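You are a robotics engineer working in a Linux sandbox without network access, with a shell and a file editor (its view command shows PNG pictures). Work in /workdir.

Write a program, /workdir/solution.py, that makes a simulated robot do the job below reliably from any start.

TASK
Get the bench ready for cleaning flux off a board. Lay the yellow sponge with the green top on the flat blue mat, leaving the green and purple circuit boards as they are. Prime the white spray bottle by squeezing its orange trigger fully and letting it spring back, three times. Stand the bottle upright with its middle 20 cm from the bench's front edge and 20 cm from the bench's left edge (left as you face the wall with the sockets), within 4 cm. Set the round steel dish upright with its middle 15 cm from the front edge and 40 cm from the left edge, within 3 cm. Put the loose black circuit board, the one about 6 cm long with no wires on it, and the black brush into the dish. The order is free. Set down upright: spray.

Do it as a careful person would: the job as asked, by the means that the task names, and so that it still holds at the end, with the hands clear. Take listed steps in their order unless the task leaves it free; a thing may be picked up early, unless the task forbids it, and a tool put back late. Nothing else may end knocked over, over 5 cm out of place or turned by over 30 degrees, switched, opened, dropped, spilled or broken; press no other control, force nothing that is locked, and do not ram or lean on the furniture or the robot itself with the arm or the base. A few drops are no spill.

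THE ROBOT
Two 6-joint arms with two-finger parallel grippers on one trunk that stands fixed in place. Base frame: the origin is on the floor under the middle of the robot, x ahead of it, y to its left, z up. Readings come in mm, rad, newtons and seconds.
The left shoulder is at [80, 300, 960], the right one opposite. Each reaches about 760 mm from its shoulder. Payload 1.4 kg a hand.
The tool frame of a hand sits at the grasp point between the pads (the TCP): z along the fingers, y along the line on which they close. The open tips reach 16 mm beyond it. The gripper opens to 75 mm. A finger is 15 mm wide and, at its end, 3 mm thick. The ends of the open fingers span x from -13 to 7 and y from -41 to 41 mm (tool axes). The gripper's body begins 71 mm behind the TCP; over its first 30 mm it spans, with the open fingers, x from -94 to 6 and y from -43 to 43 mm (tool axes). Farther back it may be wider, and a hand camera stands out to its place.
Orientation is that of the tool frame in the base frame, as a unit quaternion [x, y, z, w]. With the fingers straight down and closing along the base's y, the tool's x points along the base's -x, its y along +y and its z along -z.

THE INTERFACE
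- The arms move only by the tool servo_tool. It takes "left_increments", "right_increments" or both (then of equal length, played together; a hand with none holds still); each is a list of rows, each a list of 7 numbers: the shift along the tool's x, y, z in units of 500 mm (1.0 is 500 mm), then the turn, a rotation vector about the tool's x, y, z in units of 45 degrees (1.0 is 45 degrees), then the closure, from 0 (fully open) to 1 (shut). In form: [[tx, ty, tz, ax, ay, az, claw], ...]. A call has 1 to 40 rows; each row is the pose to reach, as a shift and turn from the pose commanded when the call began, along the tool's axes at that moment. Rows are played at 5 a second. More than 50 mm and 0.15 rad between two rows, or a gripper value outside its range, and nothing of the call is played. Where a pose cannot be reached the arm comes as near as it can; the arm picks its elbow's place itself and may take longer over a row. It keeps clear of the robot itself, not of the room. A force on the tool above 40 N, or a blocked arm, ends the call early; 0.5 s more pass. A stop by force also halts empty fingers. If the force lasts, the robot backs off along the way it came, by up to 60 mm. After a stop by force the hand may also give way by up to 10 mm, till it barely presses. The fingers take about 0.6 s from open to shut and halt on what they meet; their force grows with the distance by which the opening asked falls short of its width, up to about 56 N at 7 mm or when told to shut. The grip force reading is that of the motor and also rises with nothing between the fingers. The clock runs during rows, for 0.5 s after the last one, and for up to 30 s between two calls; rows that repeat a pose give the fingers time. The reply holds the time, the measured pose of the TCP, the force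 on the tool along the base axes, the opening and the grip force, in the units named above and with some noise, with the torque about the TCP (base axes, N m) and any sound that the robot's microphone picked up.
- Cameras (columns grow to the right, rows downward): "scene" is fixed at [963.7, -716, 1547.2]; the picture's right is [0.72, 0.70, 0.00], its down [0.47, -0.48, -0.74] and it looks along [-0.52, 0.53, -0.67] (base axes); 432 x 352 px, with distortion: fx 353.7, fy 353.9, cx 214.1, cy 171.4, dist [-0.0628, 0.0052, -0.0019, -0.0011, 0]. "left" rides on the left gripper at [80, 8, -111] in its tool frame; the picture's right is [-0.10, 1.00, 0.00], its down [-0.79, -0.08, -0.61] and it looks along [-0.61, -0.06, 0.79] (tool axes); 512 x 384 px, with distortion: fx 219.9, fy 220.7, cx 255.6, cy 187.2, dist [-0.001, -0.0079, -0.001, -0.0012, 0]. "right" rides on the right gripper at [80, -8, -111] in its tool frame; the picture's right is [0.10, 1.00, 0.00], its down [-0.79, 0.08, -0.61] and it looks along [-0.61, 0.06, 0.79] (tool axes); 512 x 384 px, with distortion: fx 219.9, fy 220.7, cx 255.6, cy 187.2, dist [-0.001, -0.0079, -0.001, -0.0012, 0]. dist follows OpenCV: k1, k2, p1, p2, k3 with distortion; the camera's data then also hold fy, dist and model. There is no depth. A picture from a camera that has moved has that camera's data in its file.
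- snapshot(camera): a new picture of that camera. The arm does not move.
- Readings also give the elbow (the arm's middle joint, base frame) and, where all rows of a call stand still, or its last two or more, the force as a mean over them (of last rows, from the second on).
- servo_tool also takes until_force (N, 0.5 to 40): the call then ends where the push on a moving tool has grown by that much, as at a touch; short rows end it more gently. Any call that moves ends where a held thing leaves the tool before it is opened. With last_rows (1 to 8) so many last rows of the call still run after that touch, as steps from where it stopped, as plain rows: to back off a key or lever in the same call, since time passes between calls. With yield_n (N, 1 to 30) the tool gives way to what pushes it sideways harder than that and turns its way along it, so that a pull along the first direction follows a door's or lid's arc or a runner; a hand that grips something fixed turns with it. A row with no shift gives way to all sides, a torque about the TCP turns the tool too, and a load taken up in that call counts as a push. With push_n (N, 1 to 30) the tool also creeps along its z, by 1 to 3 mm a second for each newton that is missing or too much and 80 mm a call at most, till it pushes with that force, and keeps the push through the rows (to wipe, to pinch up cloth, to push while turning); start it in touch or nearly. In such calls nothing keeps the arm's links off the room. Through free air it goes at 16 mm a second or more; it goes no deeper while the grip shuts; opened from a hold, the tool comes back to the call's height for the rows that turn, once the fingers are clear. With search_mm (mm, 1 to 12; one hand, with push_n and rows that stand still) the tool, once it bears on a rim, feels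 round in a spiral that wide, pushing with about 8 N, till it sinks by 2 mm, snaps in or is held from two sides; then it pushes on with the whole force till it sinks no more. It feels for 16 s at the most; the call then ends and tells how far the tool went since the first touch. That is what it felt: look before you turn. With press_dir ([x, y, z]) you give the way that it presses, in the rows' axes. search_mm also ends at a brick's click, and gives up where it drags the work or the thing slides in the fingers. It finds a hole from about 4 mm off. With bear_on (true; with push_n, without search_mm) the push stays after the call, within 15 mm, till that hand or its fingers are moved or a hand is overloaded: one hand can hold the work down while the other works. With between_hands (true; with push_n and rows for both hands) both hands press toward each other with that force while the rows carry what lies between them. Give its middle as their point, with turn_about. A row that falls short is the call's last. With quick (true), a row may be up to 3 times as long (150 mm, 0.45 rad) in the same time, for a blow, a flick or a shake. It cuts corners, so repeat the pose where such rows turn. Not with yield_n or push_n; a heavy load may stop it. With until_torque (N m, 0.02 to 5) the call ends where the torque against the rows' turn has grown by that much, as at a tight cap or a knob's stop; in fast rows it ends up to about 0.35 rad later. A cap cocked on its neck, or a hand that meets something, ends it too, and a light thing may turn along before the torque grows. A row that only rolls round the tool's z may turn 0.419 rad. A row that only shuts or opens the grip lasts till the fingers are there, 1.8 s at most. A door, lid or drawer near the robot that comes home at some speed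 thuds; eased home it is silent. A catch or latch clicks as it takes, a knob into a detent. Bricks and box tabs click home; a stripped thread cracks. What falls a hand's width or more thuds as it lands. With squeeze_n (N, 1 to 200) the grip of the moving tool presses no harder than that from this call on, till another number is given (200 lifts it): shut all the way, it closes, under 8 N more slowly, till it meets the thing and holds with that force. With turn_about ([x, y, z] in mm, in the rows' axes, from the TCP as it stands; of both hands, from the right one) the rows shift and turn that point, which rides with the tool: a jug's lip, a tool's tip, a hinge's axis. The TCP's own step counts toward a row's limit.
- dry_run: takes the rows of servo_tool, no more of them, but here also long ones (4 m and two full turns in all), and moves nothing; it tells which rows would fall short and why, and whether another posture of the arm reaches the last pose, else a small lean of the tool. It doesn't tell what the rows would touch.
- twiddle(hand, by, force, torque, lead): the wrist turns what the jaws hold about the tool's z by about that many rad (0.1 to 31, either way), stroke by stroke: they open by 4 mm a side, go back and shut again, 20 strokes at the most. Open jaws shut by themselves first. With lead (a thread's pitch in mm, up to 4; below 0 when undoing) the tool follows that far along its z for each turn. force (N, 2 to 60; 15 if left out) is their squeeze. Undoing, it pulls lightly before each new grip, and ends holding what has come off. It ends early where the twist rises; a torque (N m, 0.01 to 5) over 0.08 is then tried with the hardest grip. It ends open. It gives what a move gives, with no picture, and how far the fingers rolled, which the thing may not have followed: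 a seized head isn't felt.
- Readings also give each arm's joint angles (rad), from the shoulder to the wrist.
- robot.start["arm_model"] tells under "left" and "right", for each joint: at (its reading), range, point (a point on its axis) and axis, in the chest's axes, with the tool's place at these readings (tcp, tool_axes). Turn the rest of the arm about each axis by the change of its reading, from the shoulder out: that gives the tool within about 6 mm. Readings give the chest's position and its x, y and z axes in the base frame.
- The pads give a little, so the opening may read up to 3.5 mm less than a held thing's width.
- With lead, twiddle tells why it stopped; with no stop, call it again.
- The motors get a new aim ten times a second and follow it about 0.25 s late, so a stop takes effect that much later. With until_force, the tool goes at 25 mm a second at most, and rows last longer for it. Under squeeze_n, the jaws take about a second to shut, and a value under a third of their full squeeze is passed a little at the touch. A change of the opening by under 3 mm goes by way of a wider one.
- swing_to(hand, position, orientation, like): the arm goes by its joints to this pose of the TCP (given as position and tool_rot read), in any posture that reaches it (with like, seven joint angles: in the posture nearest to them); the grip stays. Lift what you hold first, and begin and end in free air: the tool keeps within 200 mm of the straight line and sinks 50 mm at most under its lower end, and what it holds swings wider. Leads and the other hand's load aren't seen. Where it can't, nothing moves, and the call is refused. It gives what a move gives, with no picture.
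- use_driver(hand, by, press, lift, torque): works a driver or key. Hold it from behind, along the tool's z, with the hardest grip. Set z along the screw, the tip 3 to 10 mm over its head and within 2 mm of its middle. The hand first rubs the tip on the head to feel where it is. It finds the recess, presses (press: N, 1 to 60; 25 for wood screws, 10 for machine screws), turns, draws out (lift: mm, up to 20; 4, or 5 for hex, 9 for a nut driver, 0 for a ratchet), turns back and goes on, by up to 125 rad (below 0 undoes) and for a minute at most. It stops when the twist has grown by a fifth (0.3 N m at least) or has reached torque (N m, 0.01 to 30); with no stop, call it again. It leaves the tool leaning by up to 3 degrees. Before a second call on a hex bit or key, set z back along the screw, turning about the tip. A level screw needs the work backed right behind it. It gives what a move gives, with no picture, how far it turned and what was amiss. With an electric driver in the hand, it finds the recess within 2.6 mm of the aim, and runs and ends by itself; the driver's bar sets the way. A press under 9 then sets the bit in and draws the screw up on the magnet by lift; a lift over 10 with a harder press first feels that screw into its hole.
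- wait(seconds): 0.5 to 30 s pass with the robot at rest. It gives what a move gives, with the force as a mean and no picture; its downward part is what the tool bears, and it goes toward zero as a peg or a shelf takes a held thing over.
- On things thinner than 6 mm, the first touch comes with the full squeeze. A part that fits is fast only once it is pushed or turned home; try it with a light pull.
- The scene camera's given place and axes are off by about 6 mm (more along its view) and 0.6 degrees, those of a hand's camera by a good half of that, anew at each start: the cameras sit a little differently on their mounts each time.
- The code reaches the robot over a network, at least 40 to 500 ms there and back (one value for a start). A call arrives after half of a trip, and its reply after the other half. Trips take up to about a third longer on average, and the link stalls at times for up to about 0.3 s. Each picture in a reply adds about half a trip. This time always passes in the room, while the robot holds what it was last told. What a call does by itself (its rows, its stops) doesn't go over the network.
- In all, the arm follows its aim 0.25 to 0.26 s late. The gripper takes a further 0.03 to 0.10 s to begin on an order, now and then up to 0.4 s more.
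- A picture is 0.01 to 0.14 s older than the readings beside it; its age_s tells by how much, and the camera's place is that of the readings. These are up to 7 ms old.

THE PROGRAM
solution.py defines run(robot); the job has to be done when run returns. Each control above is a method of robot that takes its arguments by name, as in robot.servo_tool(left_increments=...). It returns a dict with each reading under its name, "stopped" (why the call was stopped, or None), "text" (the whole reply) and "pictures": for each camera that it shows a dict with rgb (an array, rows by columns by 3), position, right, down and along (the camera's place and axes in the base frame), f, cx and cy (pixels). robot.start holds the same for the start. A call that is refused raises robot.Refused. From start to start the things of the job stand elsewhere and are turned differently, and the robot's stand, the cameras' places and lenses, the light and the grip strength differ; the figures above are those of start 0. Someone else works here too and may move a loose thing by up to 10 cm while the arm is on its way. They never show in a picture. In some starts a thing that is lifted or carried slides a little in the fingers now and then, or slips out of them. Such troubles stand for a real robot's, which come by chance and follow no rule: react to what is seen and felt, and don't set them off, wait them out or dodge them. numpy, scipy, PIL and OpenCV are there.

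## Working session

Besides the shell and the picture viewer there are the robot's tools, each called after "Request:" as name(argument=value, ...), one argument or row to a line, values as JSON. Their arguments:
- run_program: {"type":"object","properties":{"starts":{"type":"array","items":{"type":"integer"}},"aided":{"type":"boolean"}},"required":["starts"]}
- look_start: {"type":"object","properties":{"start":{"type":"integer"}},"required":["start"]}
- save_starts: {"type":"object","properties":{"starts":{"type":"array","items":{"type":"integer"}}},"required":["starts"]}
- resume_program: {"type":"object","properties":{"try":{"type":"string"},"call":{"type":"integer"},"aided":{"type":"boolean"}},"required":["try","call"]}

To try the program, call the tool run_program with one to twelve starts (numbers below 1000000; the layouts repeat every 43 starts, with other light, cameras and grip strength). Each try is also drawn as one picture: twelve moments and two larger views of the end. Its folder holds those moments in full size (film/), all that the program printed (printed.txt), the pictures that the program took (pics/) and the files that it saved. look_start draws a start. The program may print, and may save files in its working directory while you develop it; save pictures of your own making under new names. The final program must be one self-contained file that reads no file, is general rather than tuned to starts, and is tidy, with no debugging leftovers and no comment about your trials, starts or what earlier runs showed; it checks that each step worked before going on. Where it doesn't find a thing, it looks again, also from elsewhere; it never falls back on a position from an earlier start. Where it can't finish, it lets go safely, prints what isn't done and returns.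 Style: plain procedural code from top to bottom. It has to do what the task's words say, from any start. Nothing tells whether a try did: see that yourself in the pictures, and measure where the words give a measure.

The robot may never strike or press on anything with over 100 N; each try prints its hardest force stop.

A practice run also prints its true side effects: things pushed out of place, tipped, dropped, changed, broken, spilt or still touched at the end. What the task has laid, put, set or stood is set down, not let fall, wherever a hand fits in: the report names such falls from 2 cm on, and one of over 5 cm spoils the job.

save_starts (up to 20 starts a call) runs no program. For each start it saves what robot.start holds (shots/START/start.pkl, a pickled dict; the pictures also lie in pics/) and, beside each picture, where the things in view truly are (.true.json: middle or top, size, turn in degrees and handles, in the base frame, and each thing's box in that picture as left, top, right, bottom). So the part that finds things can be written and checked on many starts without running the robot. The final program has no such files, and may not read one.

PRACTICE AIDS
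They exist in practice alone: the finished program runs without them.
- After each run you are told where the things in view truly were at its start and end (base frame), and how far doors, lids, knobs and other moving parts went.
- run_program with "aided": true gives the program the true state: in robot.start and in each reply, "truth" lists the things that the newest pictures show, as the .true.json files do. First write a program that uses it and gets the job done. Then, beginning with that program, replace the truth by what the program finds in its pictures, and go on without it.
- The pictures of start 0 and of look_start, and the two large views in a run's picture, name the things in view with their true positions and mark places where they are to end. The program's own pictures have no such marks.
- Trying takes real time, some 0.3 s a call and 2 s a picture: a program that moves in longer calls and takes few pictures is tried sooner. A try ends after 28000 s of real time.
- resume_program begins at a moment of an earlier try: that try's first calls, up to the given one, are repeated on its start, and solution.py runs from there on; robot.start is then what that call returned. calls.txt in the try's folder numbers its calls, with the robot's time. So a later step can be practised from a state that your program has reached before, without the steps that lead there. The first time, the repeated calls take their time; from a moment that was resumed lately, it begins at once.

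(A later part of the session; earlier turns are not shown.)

```bash
cd /workdir; cat src/00_head* src/10_kin* src/20_move*
```

```text
"""Gets the bench ready for cleaning flux off a board. Lengths are in mm and angles in rad, in the base frame."""
import cv2
import numpy as np
from scipy.ndimage import map_coordinates
from scipy.optimize import least_squares, minimize
from scipy.spatial.transform import Rotation

BENCH = 800.0
MAT_SIZE, MAT_TOP = np.array([260.0, 140.0]), BENCH + 4

# The room that each thing takes, as upright boxes with round corners: place along it, half length, half width, rounding, height.
SHAPES = {"bottle": [(0, 15, 0, 27, 140), (10, 35, 0, 17, 227)], "dish": [(0, 0, 0, 75, 43)], "sponge": [(0, 40, 25, 7, 35)],
          "board": [(0, 26, 14.5, 0, 13)], "brush": [(0, 68, 6, 0, 21)], "green": [(0, 35, 23, 0, 16)], "purple": [(0, 22, 16, 0, 8)]}
MOVABLE = ["bottle", "sponge", "dish", "board", "brush"]
IN_DISH = {"board": 13.0, "brush": 31.0}  # how high above the bench they come to lie in the dish

S = {}  # the robot, its last reply, what it was last told and all that has been measured


# ---------------------------------------------------------------- the arms

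SIDE = {"left": -1.0, "right": 1.0}
Q_LOW = np.array([-2.583, -1.536, 0.035, -1.536, 0.035, -2.059])
Q_HIGH = np.array([3.019, 2.059, 3.054, 1.536, 3.107, 2.059])
UPPER_ARM, FOREARM, FOREARM_BEND = 264.0, np.hypot(245.0, 60.0), np.arctan2(60.0, 245.0)
WRIST = 74.0
TOOL = np.array([44.0, 0.0, 166.3])
DOWN = np.diag([-1.0, 1.0, -1.0])
UP = np.array([0.0, 0.0, 1.0])
OPEN = 75.0
FINGERTIPS = np.array([[6.0, -39.0, 16.0], [6.0, 39.0, 16.0]])
HAND_OUTLINE = [np.array([[6, 37 * s, 16], [6, 41 * s, 16], [8, 60 * s, -55], [8, 63 * s, -74], [-45, 60 * s, -85], [-60, 35 * s, -71]], float)
                for s in (-1, 1)] + [np.array([[8, -60, -68], [8, 60, -68], [-30, 50, -140], [-30, -50, -140]], float)]

# What sets an arm apart from its readings: joint zeros, shift and tilt of its foot, turn and shift of its camera.
ARM_MEAN = np.array([0, 0.022, 0, 0.01, 0, 0, 0, 0, 0, 0, -0.02, 0, 0, 0, 0, 0, 0, 0])
ARM_SPREAD = np.array([0.012, 0.015, 0.015, 0.035, 0.035, 0.04, 8, 6, 4, 0.007, 0.007, 0.007] + [0.005] * 3 + [2.5] * 3)


def turn(axis, angle):
    """Rotation matrix (or a stack of them) about the base's x, y or z."""
    c, s = np.cos(angle), np.sin(angle)
    i, j = (axis + 1) % 3, (axis + 2) % 3
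    R = np.zeros(np.shape(angle) + (3, 3))
    R[..., axis, axis], R[..., i, i], R[..., j, j], R[..., i, j], R[..., j, i] = 1, c, c, -s, s
    return R


def spin(vector):
    return Rotation.from_rotvec(vector).as_matrix()


def heading(angle):
    return turn(2, angle)[..., 0]


def grid(*ranges):
    """All combinations of the given values, as one array for each range."""
    return [values.ravel() for values in np.meshgrid(*ranges, indexing="ij")]


def wrap(angle, period=2 * np.pi):
    return (angle + period / 2) % period - period / 2


def aim(azimuth, tilt, roll=0.0):
    """Tool axes with the fingers leaning from straight down toward the azimuth."""
    return turn(2, azimuth) @ turn(1, -tilt) @ DOWN @ turn(2, roll)


def foot(hand):
    return np.array([60.0, -300.0 * SIDE[hand], 960.0])


def chain(hand, q):
    """TCP, tool axes and points along the arm, for one set of joint angles or for many."""
    q, s = np.asarray(q), SIDE[hand]
    plane = turn(2, s * q[..., 0])
    lower = q[..., 1] + q[..., 2]
    elbow = foot(hand) + 20.0 * plane[..., 0] + UPPER_ARM * (plane @ turn(1, q[..., 1]))[..., 2]
    knuckle = elbow + FOREARM * (plane @ turn(1, lower - FOREARM_BEND))[..., 2]
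    link = plane @ turn(1, lower + q[..., 3] - np.pi)
    wrist = knuckle - WRIST * link[..., 2]
    R = link @ turn(0, -s * (q[..., 4] - np.pi / 2)) @ turn(2, -s * q[..., 5]) @ DOWN
    points = [wrist, wrist + 48 * link[..., 0], (wrist + knuckle) / 2] + [knuckle + (elbow - knuckle) * k / 5 for k in range(6)]
    return wrist + R @ TOOL, R, np.stack(points, -2)


def sag(q):
    """How far the wrist gives under the weight of the hand."""
    bend = np.zeros(np.shape(q))
    bend[..., 3] = -0.01 * np.sin(q[..., 1] + q[..., 2] + q[..., 3] - np.pi)
    return bend


def true_chain(hand, q, arm=None):
    """As chain, with the arm's measured errors put in."""
    arm = S["arm"][hand] if arm is None else arm
    p, R, points = chain(hand, np.asarray(q) + arm[:6] + sag(np.asarray(q)))
    tilt, origin = spin(arm[9:12]), foot(hand)
    return (p - origin) @ tilt.T + origin + arm[6:9], tilt @ R, (points - origin) @ tilt.T + origin + arm[6:9]


def angles(hand, p, R):
    """The inverse of chain, and by how much the arm could still stretch."""
    s = SIDE[hand]
    w = p - foot(hand) - R @ TOOL
    azimuth = np.arctan2(w[..., 1], w[..., 0])
    M = turn(2, -azimuth) @ R @ DOWN
    pitch = np.arctan2(M[..., 0, 2], M[..., 2, 2])
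    r, z = np.hypot(w[..., 0], w[..., 1]) - 20.0 + WRIST * np.sin(pitch), w[..., 2] + WRIST * np.cos(pitch)
    span = np.hypot(r, z)
    bend = np.arccos(np.clip((span ** 2 - UPPER_ARM ** 2 - FOREARM ** 2) / (2 * UPPER_ARM * FOREARM), -1, 1))
    shoulder = np.arctan2(r, z) - np.arctan2(FOREARM * np.sin(bend), UPPER_ARM + FOREARM * np.cos(bend))
    elbow = bend + FOREARM_BEND
    q = [s * azimuth, shoulder, elbow, pitch + np.pi - shoulder - elbow,
         np.pi / 2 + s * np.arcsin(np.clip(M[..., 1, 2], -1, 1)), -s * np.arctan2(M[..., 1, 0], M[..., 1, 1])]
    return np.stack(q, -1), UPPER_ARM + FOREARM - span


def solve(hand, p, R):
    """Joint readings that put the real hand at a pose, and the room that the arm has left there (below 0: none)."""
    arm = S["arm"][hand]
    tilt = spin(arm[9:12])
    q, stretch = angles(hand, foot(hand) + (p - foot(hand) - arm[6:9]) @ tilt, tilt.T @ R)
    q = q - arm[:6] - sag(q)
    return q, np.minimum(stretch, 150 * np.minimum(q - Q_LOW, Q_HIGH - q).min(-1))


def cramped(q):
    """Whether the arm is folded so far that it comes close to itself."""
    return (q[..., 1] < -0.55) | (q[..., 2] > 2.85)


def joints(hand):
    return np.delete(np.array(S["reply"][hand + "_joint angles"], float), 2)


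def hand_pose(hand):
    return true_chain(hand, joints(hand))[:2]


# ---------------------------------------------------------------- moving

# By how much each joint trails its command; how much more for each mm of lever; how far it gives for each mm of the bottle's lever.
FRICTION = np.array([2.5, 1.0, 7.0, 3.8, 4.2, 4.6]) * 1e-3
FRICTION_BY_LEVER = np.array([0, 2.4, 0, 1.9, 3.0, 0]) * 1e-5
GIVE = np.array([0, 6.5, 7.4, 52, 50, 50]) * 1e-5


def hand_balls(width):
    """The hand as balls (x, y, z, radius) in the tool frame."""
    balls = [(x, y, -88, 22) for x in (-12, -44, -76) for y in (-28, 0, 28)]
    balls += [(-44, 0, -125, 36), (82, 0, -115, 19), (45, 0, -125, 12), (10, 0, -135, 12)]
    for s in (-1, 1):
        y = s * width / 2
        balls += [(3, y + 2 * s, 12, 4), (-4, y + 2 * s, 12, 4), (1, y + 3 * s, 2, 5), (-13, y + 3 * s, 2, 5),
                  (-2, y + 3 * s, -11, 8), (-22, y + 3 * s, -12, 8), (-6, y + 7 * s, -30, 12), (-36, y + 7 * s, -29, 12),
                  (-8, y + 11 * s, -58, 18), (-38, y + 9 * s, -55, 18), (-58, y + 9 * s, -45, 13), (-76, y + 9 * s, -62, 20)]
    return np.array(balls, float)


def outside(points, pose, shape):
    """How far points lie outside a rounded box, seen from above."""
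    along, half_length, half_width, rounding = shape[:4]
    local = np.abs((points[..., :2] - pose[:2]) @ turn(2, pose[2])[:2, :2] - [along, 0]) - [half_length, half_width]
    return np.linalg.norm(np.maximum(local, 0), axis=-1) + np.minimum(local.max(-1), 0) - rounding


def in_dish(name):
    things = S["things"]
    return name in IN_DISH and name in things and "dish" in things and np.linalg.norm((things[name] - things["dish"])[:2]) < 58


def contents():
    return [name for name in IN_DISH if in_dish(name)]


def gaps(points, but=None, ground=True):
    """Distance of points from the things, the bench, the tools along its back and the robot's own plate."""
    z = points[..., 2]
    gap = np.maximum(points[..., 0] - 165, z - 915)
    if ground:
        gap = np.minimum(gap, z - BENCH)
    if "bench" in S:
        back = (points[..., :2] - S["bench"][:2]) @ heading(S["bench"][2])[:2]
        gap = np.minimum(gap, np.maximum(435 - back, z - BENCH - 55))
        if "bottle" not in S["seen"]:  # it may stand anywhere
            gap = np.minimum(gap, np.maximum(30 - back, z - BENCH - 227))
    for name, pose in S["things"].items():
        for shape in SHAPES[name] if name != but and not (but == "dish" and in_dish(name)) else []:
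            out, up = outside(points, pose, shape), z - BENCH - shape[4] - (IN_DISH[name] if in_dish(name) else 0)
            if name == "dish" and but in IN_DISH:
                out = np.abs(out + 2) - 2
            gap = np.minimum(gap, np.hypot(np.maximum(out, 0), np.maximum(up, 0)) + np.minimum(np.maximum(out, up), 0))
    return gap


def clearance(hand, q, width=OPEN, at=None):
    """The least distance of arm and hand from everything else; at a thing, its fingers may come down to the bench."""
    p, R, arm = true_chain(hand, q)
    balls = hand_balls(width)
    points = p[..., None, :] + balls[:, :3] @ np.swapaxes(R, -1, -2)
    gap = np.minimum(gaps(points, at, False), points[..., 2] - BENCH + 50.0 * (balls[:, 2] > -40) * (at is not None)) - balls[:, 3]
    return np.minimum(gap.min(-1), gaps(arm).min(-1) - 42)


def route(hand, start, goal, margin):
    """Joint angles to pass through so that the arm keeps clear of things, or None."""
    ends = clearance(hand, np.array([start, goal]))

    def free(a, b):
        q = np.linspace(a, b, int(np.abs(b - a).max() / 0.03) + 2)
        need = np.minimum(ends[0] - 1 + 100 * np.abs(q - start).max(1), ends[1] - 1 + 100 * np.abs(q - goal).max(1))
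        return (clearance(hand, q) >= np.minimum(need, margin)).all()

    if free(start, goal):
        return [start, goal]
    rng = np.random.default_rng(0)
    low, high = np.maximum(Q_LOW + 0.05, [-1.3, -0.55, 0.5, -2, 0, -3]), np.minimum(Q_HIGH - 0.05, [1.3, 3, 2.4, 2, 4, 3])
    trees = [[[start]], [[goal]]]
    for k in range(4000):
        mine, other = trees[k % 2], trees[1 - k % 2]
        branch = mine[rng.integers(len(mine))]
        q = np.clip(branch[-1] + rng.normal(0, rng.choice([0.1, 0.3]), 6), low, high)
        if not free(branch[-1], q):
            continue
        mine.append(branch + [q])
        near = min(other, key=lambda path: np.abs(path[-1] - q).sum())
        if free(q, near[-1]):
            whole = mine[-1] + near[::-1] if k % 2 == 0 else near + mine[-1][::-1]
            way, i = [start], 0
            while i < len(whole) - 1:
                i = next(j for j in range(len(whole) - 1, i, -1) if j == i + 1 or free(whole[i], whole[j]))
                way.append(whole[i])
            return way
    return None


def levers(hand, q, point):
    """The lever that a weight at this point of the tool frame has on each joint."""
    p, R, _ = chain(hand, q + np.vstack([np.zeros(6), 1e-3 * np.eye(6)]))
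    z = (p + R @ point)[:, 2]
    return (z[0] - z[1:]) / 1e-3


def friction(hand, q):
    return FRICTION + FRICTION_BY_LEVER * np.abs(levers(hand, q, np.zeros(3)))


def command(hand, eased=False):
    """The joint angles to ask for so that the soft arm comes to its aim; eased, so that it just stays there."""
    state = S[hand]
    q, lever = state["aim"], levers(hand, state["aim"], state["load at"])
    lead = np.where(eased & (np.abs(lever) > 60), 0.8 * np.sign(lever), state["lead"])
    return q + lead * friction(hand, q) + state["trim"] - state["load"] * GIVE * lever


def follow(hand, path, load=None, pace=49.0, **options):
    """Plays joint angles as rows. The load (in bottles) that the hand bears changes evenly on the way. Tells whether they all ran."""
    state = S[hand]
    loads = np.linspace(state["load"], state["load"] if load is None else load, len(path) + 1)[1:]
    for first in range(0, len(path), 30):
        p0, R0 = state["told"]
        poses = [state["told"]]
        for q, borne in zip(path[first:first + 30], loads[first:]):
            state["trim"] = state["trim"] * (borne / state["load"] if borne < state["load"] else 1.0)
            state.update(lead=np.clip(state["lead"] + 2 * (q - state["aim"]) / friction(hand, q), -1, 1), aim=q, load=borne)
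            poses += between(poses[-1], chain(hand, command(hand))[:2], pace, pace / 331)
        if Rotation.from_matrix(poses[-1][1].T @ chain(hand, state["aim"])[1]).magnitude() > 0.15:
            poses += between(poses[-1], chain(hand, command(hand, True))[:2], 49, 0.148)  # far from its command, it counts as blocked
        rows = [[*(R0.T @ (p - p0) / 500).tolist(), *(Rotation.from_matrix(R0.T @ R).as_rotvec() * 4 / np.pi).tolist(), state["grip"]]
                for p, R in poses[1:41]]
        S["reply"] = S["robot"].servo_tool(**{hand + "_increments": rows}, **options)
        state["told"] = poses[len(rows)]
        if S["reply"]["stopped"]:
            report("stopped:", S["reply"]["stopped"])  # debug
            hanging = state["load"] and "blocked" in S["reply"]["stopped"]
            go_on_from(hand, state["aim"] if hanging else joints(hand))
            state["load"] *= "left the tool" not in S["reply"]["stopped"]
            return False
    return True


def go_on_from(hand, q):
    S[hand].update(aim=q, told=chain(hand, q)[:2], lead=np.zeros(6), trim=np.zeros(6))


def swing(hand, q):
    """Commands a pose close by outright, so that the steps which follow start from a known one."""
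    p, R, _ = chain(hand, q)
    try:
        S["reply"] = S["robot"].swing_to(hand=hand, position=p.tolist(), orientation=Rotation.from_matrix(R).as_quat().tolist(),
                                         like=np.insert(q, 2, 0).tolist())
    except S["robot"].Refused:
        q = joints(hand)
    go_on_from(hand, q)


def between(a, b, step, swing):
    """Poses on the straight way from a to b, without a."""
    twist = Rotation.from_matrix(a[1].T @ b[1]).as_rotvec()
    count = int(max(np.linalg.norm(b[0] - a[0]) / step, np.linalg.norm(twist) / swing)) + 1
    return [(a[0] + (b[0] - a[0]) * k / count, a[1] @ spin(twist * k / count)) for k in range(1, count + 1)]


def aimed(hand):
    return true_chain(hand, S[hand]["aim"])[:2]


def straight(hand, p, R=None, step=20.0, **options):
    """Moves the real hand along a straight line."""
    now = aimed(hand)
    path = [solve(hand, *pose)[0] for pose in between(now, (p, now[1] if R is None else R), step, step / 250)]
    return follow(hand, path + path[-1:], **options)


def joint_path(hand, way, step):
    path = []
    for a, b in zip(way, way[1:]):
        p, R, _ = chain(hand, np.linspace(a, b, 21))
        swing = Rotation.from_matrix(np.swapaxes(R[:-1], 1, 2) @ R[1:]).magnitude()
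        count = int(20 * max(np.linalg.norm(np.diff(p, axis=0), axis=1).max(), 330 * swing.max()) / step) + 1
        path += list(np.linspace(a, b, count + 1)[1:]) + [b]
    return path


def travel(hand, q):
    """Takes the empty hand to these joint angles, round whatever stands in the way."""
    way = route(hand, S[hand]["aim"], q, 45.0) or route(hand, S[hand]["aim"], q, 15.0)
    if way is None:
        return False
    S[hand]["trim"] = np.zeros(6)
    if not follow(hand, joint_path(hand, way, 36.0) + [q]):
        return False
    if np.abs(joints(hand) - q).max() > 0.05:
        swing(hand, q)
    return np.abs(joints(hand) - q).max() < 0.08


def settle(hand, within=1.5, tries=4):
    """Adds to the command until the soft joints have brought the hand where it is aimed."""
    state = S[hand]
    for _ in range(tries):
        (p, R), (wanted_p, wanted_R) = hand_pose(hand), aimed(hand)
        if np.linalg.norm(p - wanted_p) < within and Rotation.from_matrix(R.T @ wanted_R).magnitude() < within / 80:
            break
        off = state["aim"] - joints(hand)
        off *= (np.abs(off) > 0.0015) & (not S["reply"]["stopped"])  # after a stop the arm sags until it is told again
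        state["trim"] = np.clip(state["trim"] + np.where(off * state["lead"] < 0, 0.4, 0.75) * off, -0.07, 0.07)
        state["lead"] = np.where(off != 0, np.sign(off), state["lead"])
        follow(hand, [state["aim"]] * 2, pace=6.0)


def set_grip(hand, width, rows=4, **options):
    """Asks for an opening, with the arm at rest, and gives the opening that is reached."""
    S[hand]["grip"] = float(np.clip(1 - width / OPEN, 0, 1))
    follow(hand, [S[hand]["aim"]] * rows, **options)
    return S["reply"][hand + "_grip_width"]


def open_to(hand, width):
    """Opens the fingers and waits until they are there."""
    for _ in range(3):
        if set_grip(hand, width, 3) > width - 1.5:
            break
        report("slow to open", width, S["reply"][hand + "_grip_width"])  # debug


def park(hand):
    """Folds the arm away to its own side, clear of the bench and of the scene camera's view."""
    s = SIDE[hand]
    q = angles(hand, np.array([200.0, -s * 420, 1060]), aim(-s * 0.7, 0.35))[0]
    return np.abs(joints(hand) - q).max() < 0.05 or travel(hand, q)


def begin(robot):
    S.clear()
    S.update({"robot": robot, "reply": robot.start, "arm": {hand: ARM_MEAN.copy() for hand in SIDE}, "scene": np.zeros(6),
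              "eye": np.array(robot.start["pictures"]["scene"]["position"], float), "mount": {}, "things": {}, "seen": set(),
              "seen close": set(), "doubt": set(), "empty": [], "calibrated": False, "squeezes": 0, "misses": [], "detours": {}, "urgent": None})
    for hand in SIDE:
        S[hand] = {"grip": 0.0, "load": 0.0, "load at": np.zeros(3)}
        go_on_from(hand, joints(hand))
        make_view(hand, robot.start["pictures"][hand])
```

```bash
cd /workdir; cat src/30_pic* src/40_bench*
```

```text
# ---------------------------------------------------------------- pictures


def camera_axes(picture):
    u, _, v = np.linalg.svd(np.array([picture["right"], picture["down"], picture["along"]], float).T)
    return u @ v


def make_view(name, picture):
    """A picture with its lens and its camera's given place; a hand's camera is placed in the tool frame."""
    view = {"name": name, "rgb": picture["rgb"].astype(np.float32), "dist": np.array(picture.get("dist", np.zeros(5)), float),
            "K": np.array([[picture["f"], 0, picture["cx"]], [0, picture.get("fy", picture["f"]), picture["cy"]], [0, 0, 1]])}
    place, axes = np.array(picture["position"], float), camera_axes(picture)
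    if name in SIDE:
        if name not in S["mount"]:
            p, R, _ = chain(name, joints(name))
            S["mount"][name] = R.T @ (place - p), R.T @ axes
        R = axes @ S["mount"][name][1].T
        view["q"] = angles(name, place - R @ S["mount"][name][0], R)[0]
        place, axes = S["mount"][name]
    view["given"] = place, axes
    view["place"], view["axes"] = camera_pose(view)
    view["covered"] = robot_in(view)
    return view


def robot_in(view):
    """Which pixels show the robot's own arms and hands."""
    covered = np.zeros(view["rgb"].shape[:2], np.uint8)
    for hand in SIDE:
        p, R, arm = true_chain(hand, view["q"] if hand == view["name"] else joints(hand))
        balls = hand_balls(S["reply"][hand + "_grip_width"])
        points, radii = np.vstack([p + balls[:, :3] @ R.T, arm]), np.r_[balls[:, 3] + 4, np.full(len(arm), 40)]
        if hand == view["name"]:
            inward = np.array([0, (OPEN - S["reply"][hand + "_grip_width"]) / 2, 0])
            for outline, shift in zip(HAND_OUTLINE, (inward, -inward, 0)):
                cv2.fillPoly(covered, [np.round(project(view, p + (outline + shift) @ R.T)).astype(np.int32)], 1)
            covered = grown(covered, 13).astype(np.uint8)
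            continue
        depths = (points - view["place"]) @ view["axes"][:, 2]
        for pixel, radius, depth in zip(np.round(project(view, points)).astype(int), radii, depths):
            if depth > radius:
                cv2.circle(covered, tuple(pixel.tolist()), int(view["K"][0, 0] * radius / depth) + 1, 1, -1)
    return covered > 0


def look(name):
    return make_view(name, S["robot"].snapshot(camera=name)["pictures"][name])


def camera_pose(view, error=None):
    place, axes = view["given"]
    if view["name"] == "scene":
        error = S["scene"] if error is None else error
        return place + axes @ error[3:], axes @ spin(error[:3])
    error = S["arm"][view["name"]] if error is None else error
    p, R, _ = true_chain(view["name"], view["q"], error)
    return p + R @ (place + error[15:18]), R @ axes @ spin(error[12:15])


def project(view, points):
    """Pixels of points in space; what lies behind the camera comes out far outside the picture."""
    X = (np.asarray(points, float) - view["place"]) @ view["axes"]
    depth = np.maximum(X[..., 2], 1e-3)
    x, y = X[..., 0] / depth, X[..., 1] / depth
    k1, k2, p1, p2, k3 = view["dist"]
    r2 = np.minimum(x * x + y * y, 2.5)
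    gain = 1 + k1 * r2 + k2 * r2 ** 2 + k3 * r2 ** 3
    tame = x * x + y * y < 2.5
    u = x * gain + tame * (2 * p1 * x * y + p2 * (r2 + 2 * x * x))
    v = y * gain + tame * (p1 * (r2 + 2 * y * y) + 2 * p2 * x * y)
    K = view["K"]
    return np.clip(np.stack([K[0, 0] * u + K[0, 2], K[1, 1] * v + K[1, 2]], -1), -9999, 9999)


def rays(view, pixels):
    """Lines of sight of pixels, in the camera's axes, with depth 1."""
    flat = cv2.undistortPoints(np.asarray(pixels, float).reshape(-1, 1, 2), view["K"], view["dist"]).reshape(-1, 2)
    return np.c_[flat, np.ones(len(flat))]


def on_level(view, pixels, z):
    d = rays(view, pixels) @ view["axes"].T
    return view["place"] + d * ((z - view["place"][2]) / np.minimum(d[:, 2], -1e-3))[:, None]


def sample(image, pixels):
    at = [pixels[..., 1], pixels[..., 0]]
    if image.ndim == 2:
        return map_coordinates(image, at, order=1, mode="nearest")
    return np.stack([map_coordinates(image[..., k], at, order=1, mode="nearest") for k in range(3)], -1)


def in_sight(view, pixels):
    """Which pixels lie in the picture and are not covered."""
    rows, columns = view["rgb"].shape[:2]
    u, v = np.round(pixels[..., 0]).astype(int), np.round(pixels[..., 1]).astype(int)
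    inside = (u >= 1) & (u < columns - 1) & (v >= 1) & (v < rows - 1)
    return inside & ~view["covered"][np.clip(v, 0, rows - 1), np.clip(u, 0, columns - 1)]


def top_view(view, z, low, high, step):
    """The picture laid on a level plane: colours, which of them are seen, and each one's place. Rows run along x."""
    x, y = np.meshgrid(np.arange(low[0], high[0], step), np.arange(low[1], high[1], step), indexing="ij")
    places = np.stack([x, y, np.full(x.shape, z)], -1)
    pixels = project(view, places)
    return sample(view["rgb"], pixels), in_sight(view, pixels), places


def blobs(mask, least):
    """The connected parts of a mask, the largest first."""
    count, labels, stats, _ = cv2.connectedComponentsWithStats(mask.astype(np.uint8))
    order = 1 + np.argsort(-stats[1:, 4])
    return [labels == k for k in order if stats[k, 4] >= least]


def opened(mask, size):
    return cv2.morphologyEx(mask.astype(np.uint8), cv2.MORPH_OPEN, np.ones((size, size), np.uint8)) > 0


def closed(mask, size):
    return cv2.morphologyEx(mask.astype(np.uint8), cv2.MORPH_CLOSE, np.ones((size, size), np.uint8)) > 0


def grown(mask, size):
    return cv2.dilate(mask.astype(np.uint8), np.ones((size, size), np.uint8)) > 0


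def box_of(points):
    """Middle and direction (x, y, yaw) of the smallest rectangle round points, and its length and width."""
    (x, y), (a, b), angle = cv2.minAreaRect(np.ascontiguousarray(points[:, :2], np.float32))
    yaw = np.radians(angle) + (np.pi / 2 if b > a else 0)
    return np.array([x, y, wrap(yaw, np.pi)]), max(a, b), min(a, b)


def corners(pose, size, z):
    signs = np.array([[1, 1], [-1, 1], [-1, -1], [1, -1]])
    return np.c_[pose[:2] + (signs * size / 2) @ turn(2, pose[2])[:2, :2].T, np.full(4, z)]


def edge_points(view, image, a, b, inner, reach, count=12):
    """Pixels near the line from a to b where the image brightens most sharply on the way out from the inner point."""
    line = np.linspace(a, b, count + 2)[1:-1]
    along = (b - a) / np.linalg.norm(b - a)
    outward = np.cross(along, UP) * np.sign(np.cross(along, UP) @ (a - inner))
    middle = project(view, line)
    tangent = project(view, line + along) - middle
    normal = tangent[:, ::-1] * [1, -1] / (np.linalg.norm(tangent, axis=1)[:, None] + 1e-9)
    normal *= np.sign((normal * (project(view, line + outward) - middle)).sum(1))[:, None]
    steps = np.arange(-reach - 1.5, reach + 1.6, 0.25)
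    across = middle[:, None] + steps[:, None] * normal[:, None]
    slope = 4 * np.gradient(sample(image, across), axis=1)
    found = []
    for k in np.flatnonzero(in_sight(view, across).all(1)):
        j = slope[k].argmax()
        if 6 <= j < len(steps) - 6 and slope[k, j] > 6:
            weight = np.maximum(slope[k, j - 5:j + 6] - 0.4 * slope[k, j], 0)
            found.append(weight @ across[k, j - 5:j + 6] / weight.sum())
    return np.reshape(found, (-1, 2))


def hue_of(rgb):
    """Hue (degrees), saturation and brightness."""
    hsv = cv2.cvtColor(np.ascontiguousarray(rgb, np.float32), cv2.COLOR_RGB2HSV)
    return hsv[..., 0], hsv[..., 1], hsv[..., 2]


def mat_blue(rgb):
    hue, saturation, value = hue_of(rgb)
    return (hue > 180) & (hue < 228) & (saturation > 0.16) & (value > 45)


# ---------------------------------------------------------------- the bench, the mat and the arms' errors


def find_mat(view):
    """The mat's middle and direction, or None."""
    rgb, seen, places = top_view(view, MAT_TOP, (250, -600), (1000, 600), 2.0)
    for blob in blobs(opened(mat_blue(rgb) & seen, 5), 3000):
        pose, length, width = box_of(places[blob])
        if abs(length - MAT_SIZE[0]) < 25 and abs(width - MAT_SIZE[1]) < 25:
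            return pose
    return None


def rim_strength(view, places, outward):
    """How much places look like the bench's dark rim, and which of them are seen."""
    gray = np.log(view["rgb"].mean(2) + 10)
    inside, on, outside = [sample(gray, project(view, places + k * outward)) for k in (-7, 0, 7)]
    sharp = np.abs(inside + outside - 2 * on) + 0.5 * np.abs(inside - outside)
    seen = in_sight(view, project(view, places))
    return np.minimum(sharp * (inside > on), 0.35) * seen, seen


def find_front(view, mat):
    """A point on the bench's front edge, just left of the mat, and the direction toward the bench's back; or None."""
    best, found = 0.1, None
    for yaw in np.radians(np.arange(-12, 12.1, 0.5)):
        back, left = heading(yaw), heading(yaw + np.pi / 2)
        starts = np.r_[mat[:2], BENCH] + 150 * left - np.arange(100, mat[0] - 200, 2.0)[:, None] * back
        strength, seen = rim_strength(view, starts[:, None] - np.linspace(0, 750, 90)[:, None] * left, -back)
        score = strength.sum(1) / np.maximum(seen.sum(1), 45)
        if score.max() > best:
            best, found = score.max(), np.r_[starts[score.argmax(), :2], yaw]
    return found


def find_corner(views):
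    """Where the front edge ends and a second edge runs back from it, in all views together; or None."""
    back, left = heading(S["bench"][2]), heading(S["bench"][2] + np.pi / 2)
    starts = on_bench(0, 100) + np.arange(0, 700, 2.0)[:, None] * left
    front = np.sum([rim_strength(view, starts, -back) for view in views], 0)
    front = front[0] / np.maximum(front[1], 1)
    side = np.sum([rim_strength(view, starts[:, None] + np.linspace(5, 400, 60)[:, None] * back, left) for view in views], (0, 3))
    side = side[0] / np.maximum(side[1], 60)
    score = [side[k] * (front[k - 30:k].mean() - front[k:k + 30].mean()) for k in range(30, len(starts) - 30)]
    return np.r_[starts[30 + np.argmax(score), :2], S["bench"][2]] if max(score) > 0.005 else None


def on_bench(from_front, from_left, bench=None):
    bench = S["bench"] if bench is None else bench
    return np.r_[bench[:2], BENCH] + from_front * heading(bench[2]) + from_left * heading(bench[2] - np.pi / 2)


def guide_lines(mat, bench, eye):
    """The mat's four edges as they stand out against the bench from the eye, and the bench's front and left edge."""
    a = corners(mat, MAT_SIZE, MAT_TOP)
    lines = np.stack([a, np.roll(a, -1, 0)], 1)
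    middles = lines.mean(1)
    lines[((middles - a.mean(0)) * (eye - middles))[:, :2].sum(1) > 0, :, 2] = BENCH + 1
    ends = [on_bench(0, 1000, bench), on_bench(0, 0, bench), on_bench(450, 0, bench)]
    return np.concatenate([lines, [ends[:2], ends[1:]]])


def trace_guides(view, reach):
    """For each guide line, the lines of sight to points on it."""
    smooth = cv2.GaussianBlur(view["rgb"], (0, 0), 0.6)
    lines = guide_lines(S["mat"], S["bench"], view["place"])
    inner = np.r_[S["mat"][:2], BENCH]
    found = [edge_points(view, smooth[..., 0], a, b, inner, reach) for a, b in lines[:4]]
    found += [edge_points(view, -smooth.mean(2), a, b, inner, reach, 24) for a, b in lines[4:]]
    return [rays(view, pixels) if len(pixels) >= 3 else np.zeros((0, 3)) for pixels in found]


def find_fingertips(views):
    """Lines of sight to the two open fingertips, which stay dark in all pictures of a hand's camera."""
    bright = np.sort([view["rgb"].mean(2) for view in views], 0)[-2:].mean(0)
    rows, columns = bright.shape
    band = bright[int(0.36 * rows):int(0.55 * rows), int(0.3 * columns):int(0.7 * columns)]
    level = 0.55 * np.percentile(band, 8) + 0.45 * np.percentile(band, 60)
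    place, axes = views[0]["given"]
    own = dict(views[0], place=place, axes=axes)
    tips = []
    for u, v in np.round(project(own, FINGERTIPS)).astype(int):
        patch = cv2.resize(bright[v - 12:v + 12, u - 12:u + 12], None, fx=4, fy=4, interpolation=cv2.INTER_LINEAR)
        dark = blobs(patch < level, 100)
        if not dark:
            tips.append([u, v])
            continue
        row, column = np.nonzero(dark[0])
        tips.append([u - 12.375 + column[row < row.min() + 8].mean() / 4, v - 12.5 + row.min() / 4])
    return rays(own, tips)


def adjust(views, tips, misfit):
    """Finds the errors of arms and cameras and the places of mat and bench that fit all views best."""
    start = np.concatenate([S["arm"]["left"], S["arm"]["right"], S["scene"], S["mat"], S["bench"]])
    mean = np.concatenate([ARM_MEAN, ARM_MEAN, np.zeros(6), S["mat"], S["bench"]])
    spread = np.concatenate([ARM_SPREAD, ARM_SPREAD, [0.007] * 3 + [3, 3, 6], [30, 30, 0.1] * 2])
    part = {"left": slice(0, 18), "right": slice(18, 36), "scene": slice(36, 42)}
    known = {}

    def residuals(scaled):
        x = mean + scaled * spread
        out = []
        for k, view in enumerate(views):
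            error = x[part[view["name"]]]
            key = (k, error.tobytes(), x[42:].tobytes())
            if key not in known:
                off = misfit(view, *camera_pose(view, error), x[42:45], x[45:48])
                known[key] = off / (1 + off ** 2) ** 0.3
            out.append(known[key])
        for hand, sight in tips.items():
            error, (place, axes) = x[part[hand]], S["mount"][hand]
            X = (FINGERTIPS - place - error[15:18]) @ axes @ spin(error[12:15])
            out.append(500 * (X / X[:, 2:] - sight)[:, :2].ravel())
        return np.concatenate(out + [scaled])

    x = mean + spread * least_squares(residuals, (start - mean) / spread, ftol=1e-4, max_nfev=20).x
    S["arm"], S["scene"], S["mat"], S["bench"] = {"left": x[:18], "right": x[18:36]}, x[36:42], x[42:45], x[45:48]
    for view in views:
        view["place"], view["axes"] = camera_pose(view)


def guide_misfit(view, place, axes, mat, bench):
    """How far (pixels) the traced points lie from their guide lines."""
    lines = guide_lines(mat, bench, view["place"])
    normals = np.cross(lines[:, 0] - place, lines[:, 1] - place) @ axes
    normals *= view["K"][0, 0] / np.hypot(normals[:, 0], normals[:, 1])[:, None]
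    return np.concatenate([sights @ normal for sights, normal in zip(view["guides"], normals)])


def patch_misfit(view, place, axes, mat, bench):
    """How far (in steps of 4 pixels) the outline of the blue patch lies from that of the mat."""
    X = (corners(mat, MAT_SIZE, MAT_TOP) - place) @ axes
    ways = turn(2, np.arange(4) * np.pi / 4)[:, :2, 0].T
    wanted, found = X[:, :2] / X[:, 2:] @ ways, view["patch"][:, :2] @ ways
    return np.r_[wanted.max(0) - found.max(0), wanted.min(0) - found.min(0)] * view["K"][0, 0] / 4


def calibrate(scene, views):
    """Fits the errors of arms and cameras to views of the mat and the bench's edges. Tells whether that worked."""
    tips = {hand: find_fingertips([view for view in views if view["name"] == hand]) for hand in SIDE}
    views = [scene] + views
    whole = []
    for view in views:
        view["place"], view["axes"] = camera_pose(view)
        outline = project(view, corners(S["mat"], MAT_SIZE, MAT_TOP))
        near = cv2.fillPoly(np.zeros(view["rgb"].shape[:2], np.uint8), [np.round(outline).astype(np.int32)], 1) > 0
        parts = [blob for blob in blobs(opened(mat_blue(view["rgb"]), 3), near.sum() / 3) if (blob & near).any()]
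        if parts and in_sight(view, outline).all():
            view["patch"] = rays(view, np.argwhere(parts[0])[:, ::-1])
            whole.append(view)
    adjust(whole, tips, patch_misfit)
    for reach, edges in ((8, 5), (4, 5), (3, 6)):
        if edges == 6:
            corner = find_corner(views)
            if corner is None:
                return False
            S["bench"] = corner
        for view in views:
            view["place"], view["axes"] = camera_pose(view)
            view["guides"] = trace_guides(view, min(reach, 4) if view is scene else reach)[:edges]
        adjust(views, tips, guide_misfit)
    for hand in SIDE:
        off = np.concatenate([guide_misfit(v, v["place"], v["axes"], S["mat"], S["bench"]) for v in views if v["name"] == hand])
        report("calibration", hand, len(off), np.median(np.abs(off)).round(2), np.percentile(np.abs(off), 90).round(2))  # debug
        if len(off) < 120 or np.median(np.abs(off)) > 0.8:
            return False
    return True


def survey_poses(hand, blank, seed):
    """Joint angles, far apart from each other, from which the hand's camera sees the whole mat or the bench's front."""
    rng = np.random.default_rng(seed)
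    mat = corners(S["mat"], MAT_SIZE + 10, MAT_TOP)
    front = np.array([on_bench(0, k) for k in ((-230, -100, 30) if hand == "left" else (400, 550, 700))])
    pools = [[], []]
    for _ in range(6000):
        p = rng.uniform([230, foot(hand)[1] - 330, 870], [680, foot(hand)[1] + 200 + 130 * (hand == "right"), 1050])
        R = aim(rng.uniform(-1.2, 1.2), rng.uniform(-0.1, 1.1), rng.uniform(-1.3, 1.3))
        q, room = solve(hand, p, R)
        if room < 10 or R[2, 2] > -0.4 or cramped(q):
            continue
        view = dict(blank, q=q)
        view["place"], view["axes"] = camera_pose(view)
        for pool, marks in zip(pools, (mat, front)):
            X = (marks - view["place"]) @ view["axes"]
            u, v = X[:, 0] / np.maximum(X[:, 2], 1), X[:, 1] / np.maximum(X[:, 2], 1)
            framed = (X[:, 2] > 50) & (X[:, 2] < 600) & (np.abs(u) < 1.0) & (v > -0.72) & (v < -0.2 + 0.7 * np.maximum(np.abs(u) - 0.3, 0))
            if framed.all() and len(pool) < 60 and clearance(hand, q) > 45 and not hidden(view["place"], marks):
                pool.append(q)
    chosen = []
    for pool, count in zip(pools, (5, 3)):
        for _ in range(min(count, len(pool))):
            chosen.append(max(pool, key=lambda q: min([np.abs(q - other).sum() for other in chosen], default=q[1])))
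    return sorted(chosen, key=lambda q: q[5])


def hidden(eye, marks):
    """Whether the bottle stands between the eye and any of the marks."""
    if "bottle" not in S["things"]:
        return False
    way = np.linspace(eye, np.vstack([marks, marks.mean(0)]), 40).reshape(-1, 3)
    return ((np.linalg.norm(way[:, :2] - S["things"]["bottle"][:2], axis=1) < 60) & (way[:, 2] < BENCH + 235)).any()


def survey(seed):
    """Both hands look at the mat and the bench's edges, and the errors of arms and cameras are fitted to that."""
    views = []
    for hand in SIDE:
        own = [look(hand)]
        for q in survey_poses(hand, own[0], seed):
            if travel(hand, q):
                own.append(look(hand))
        park(hand)
        views += own
    return calibrate(look("scene"), views)
```

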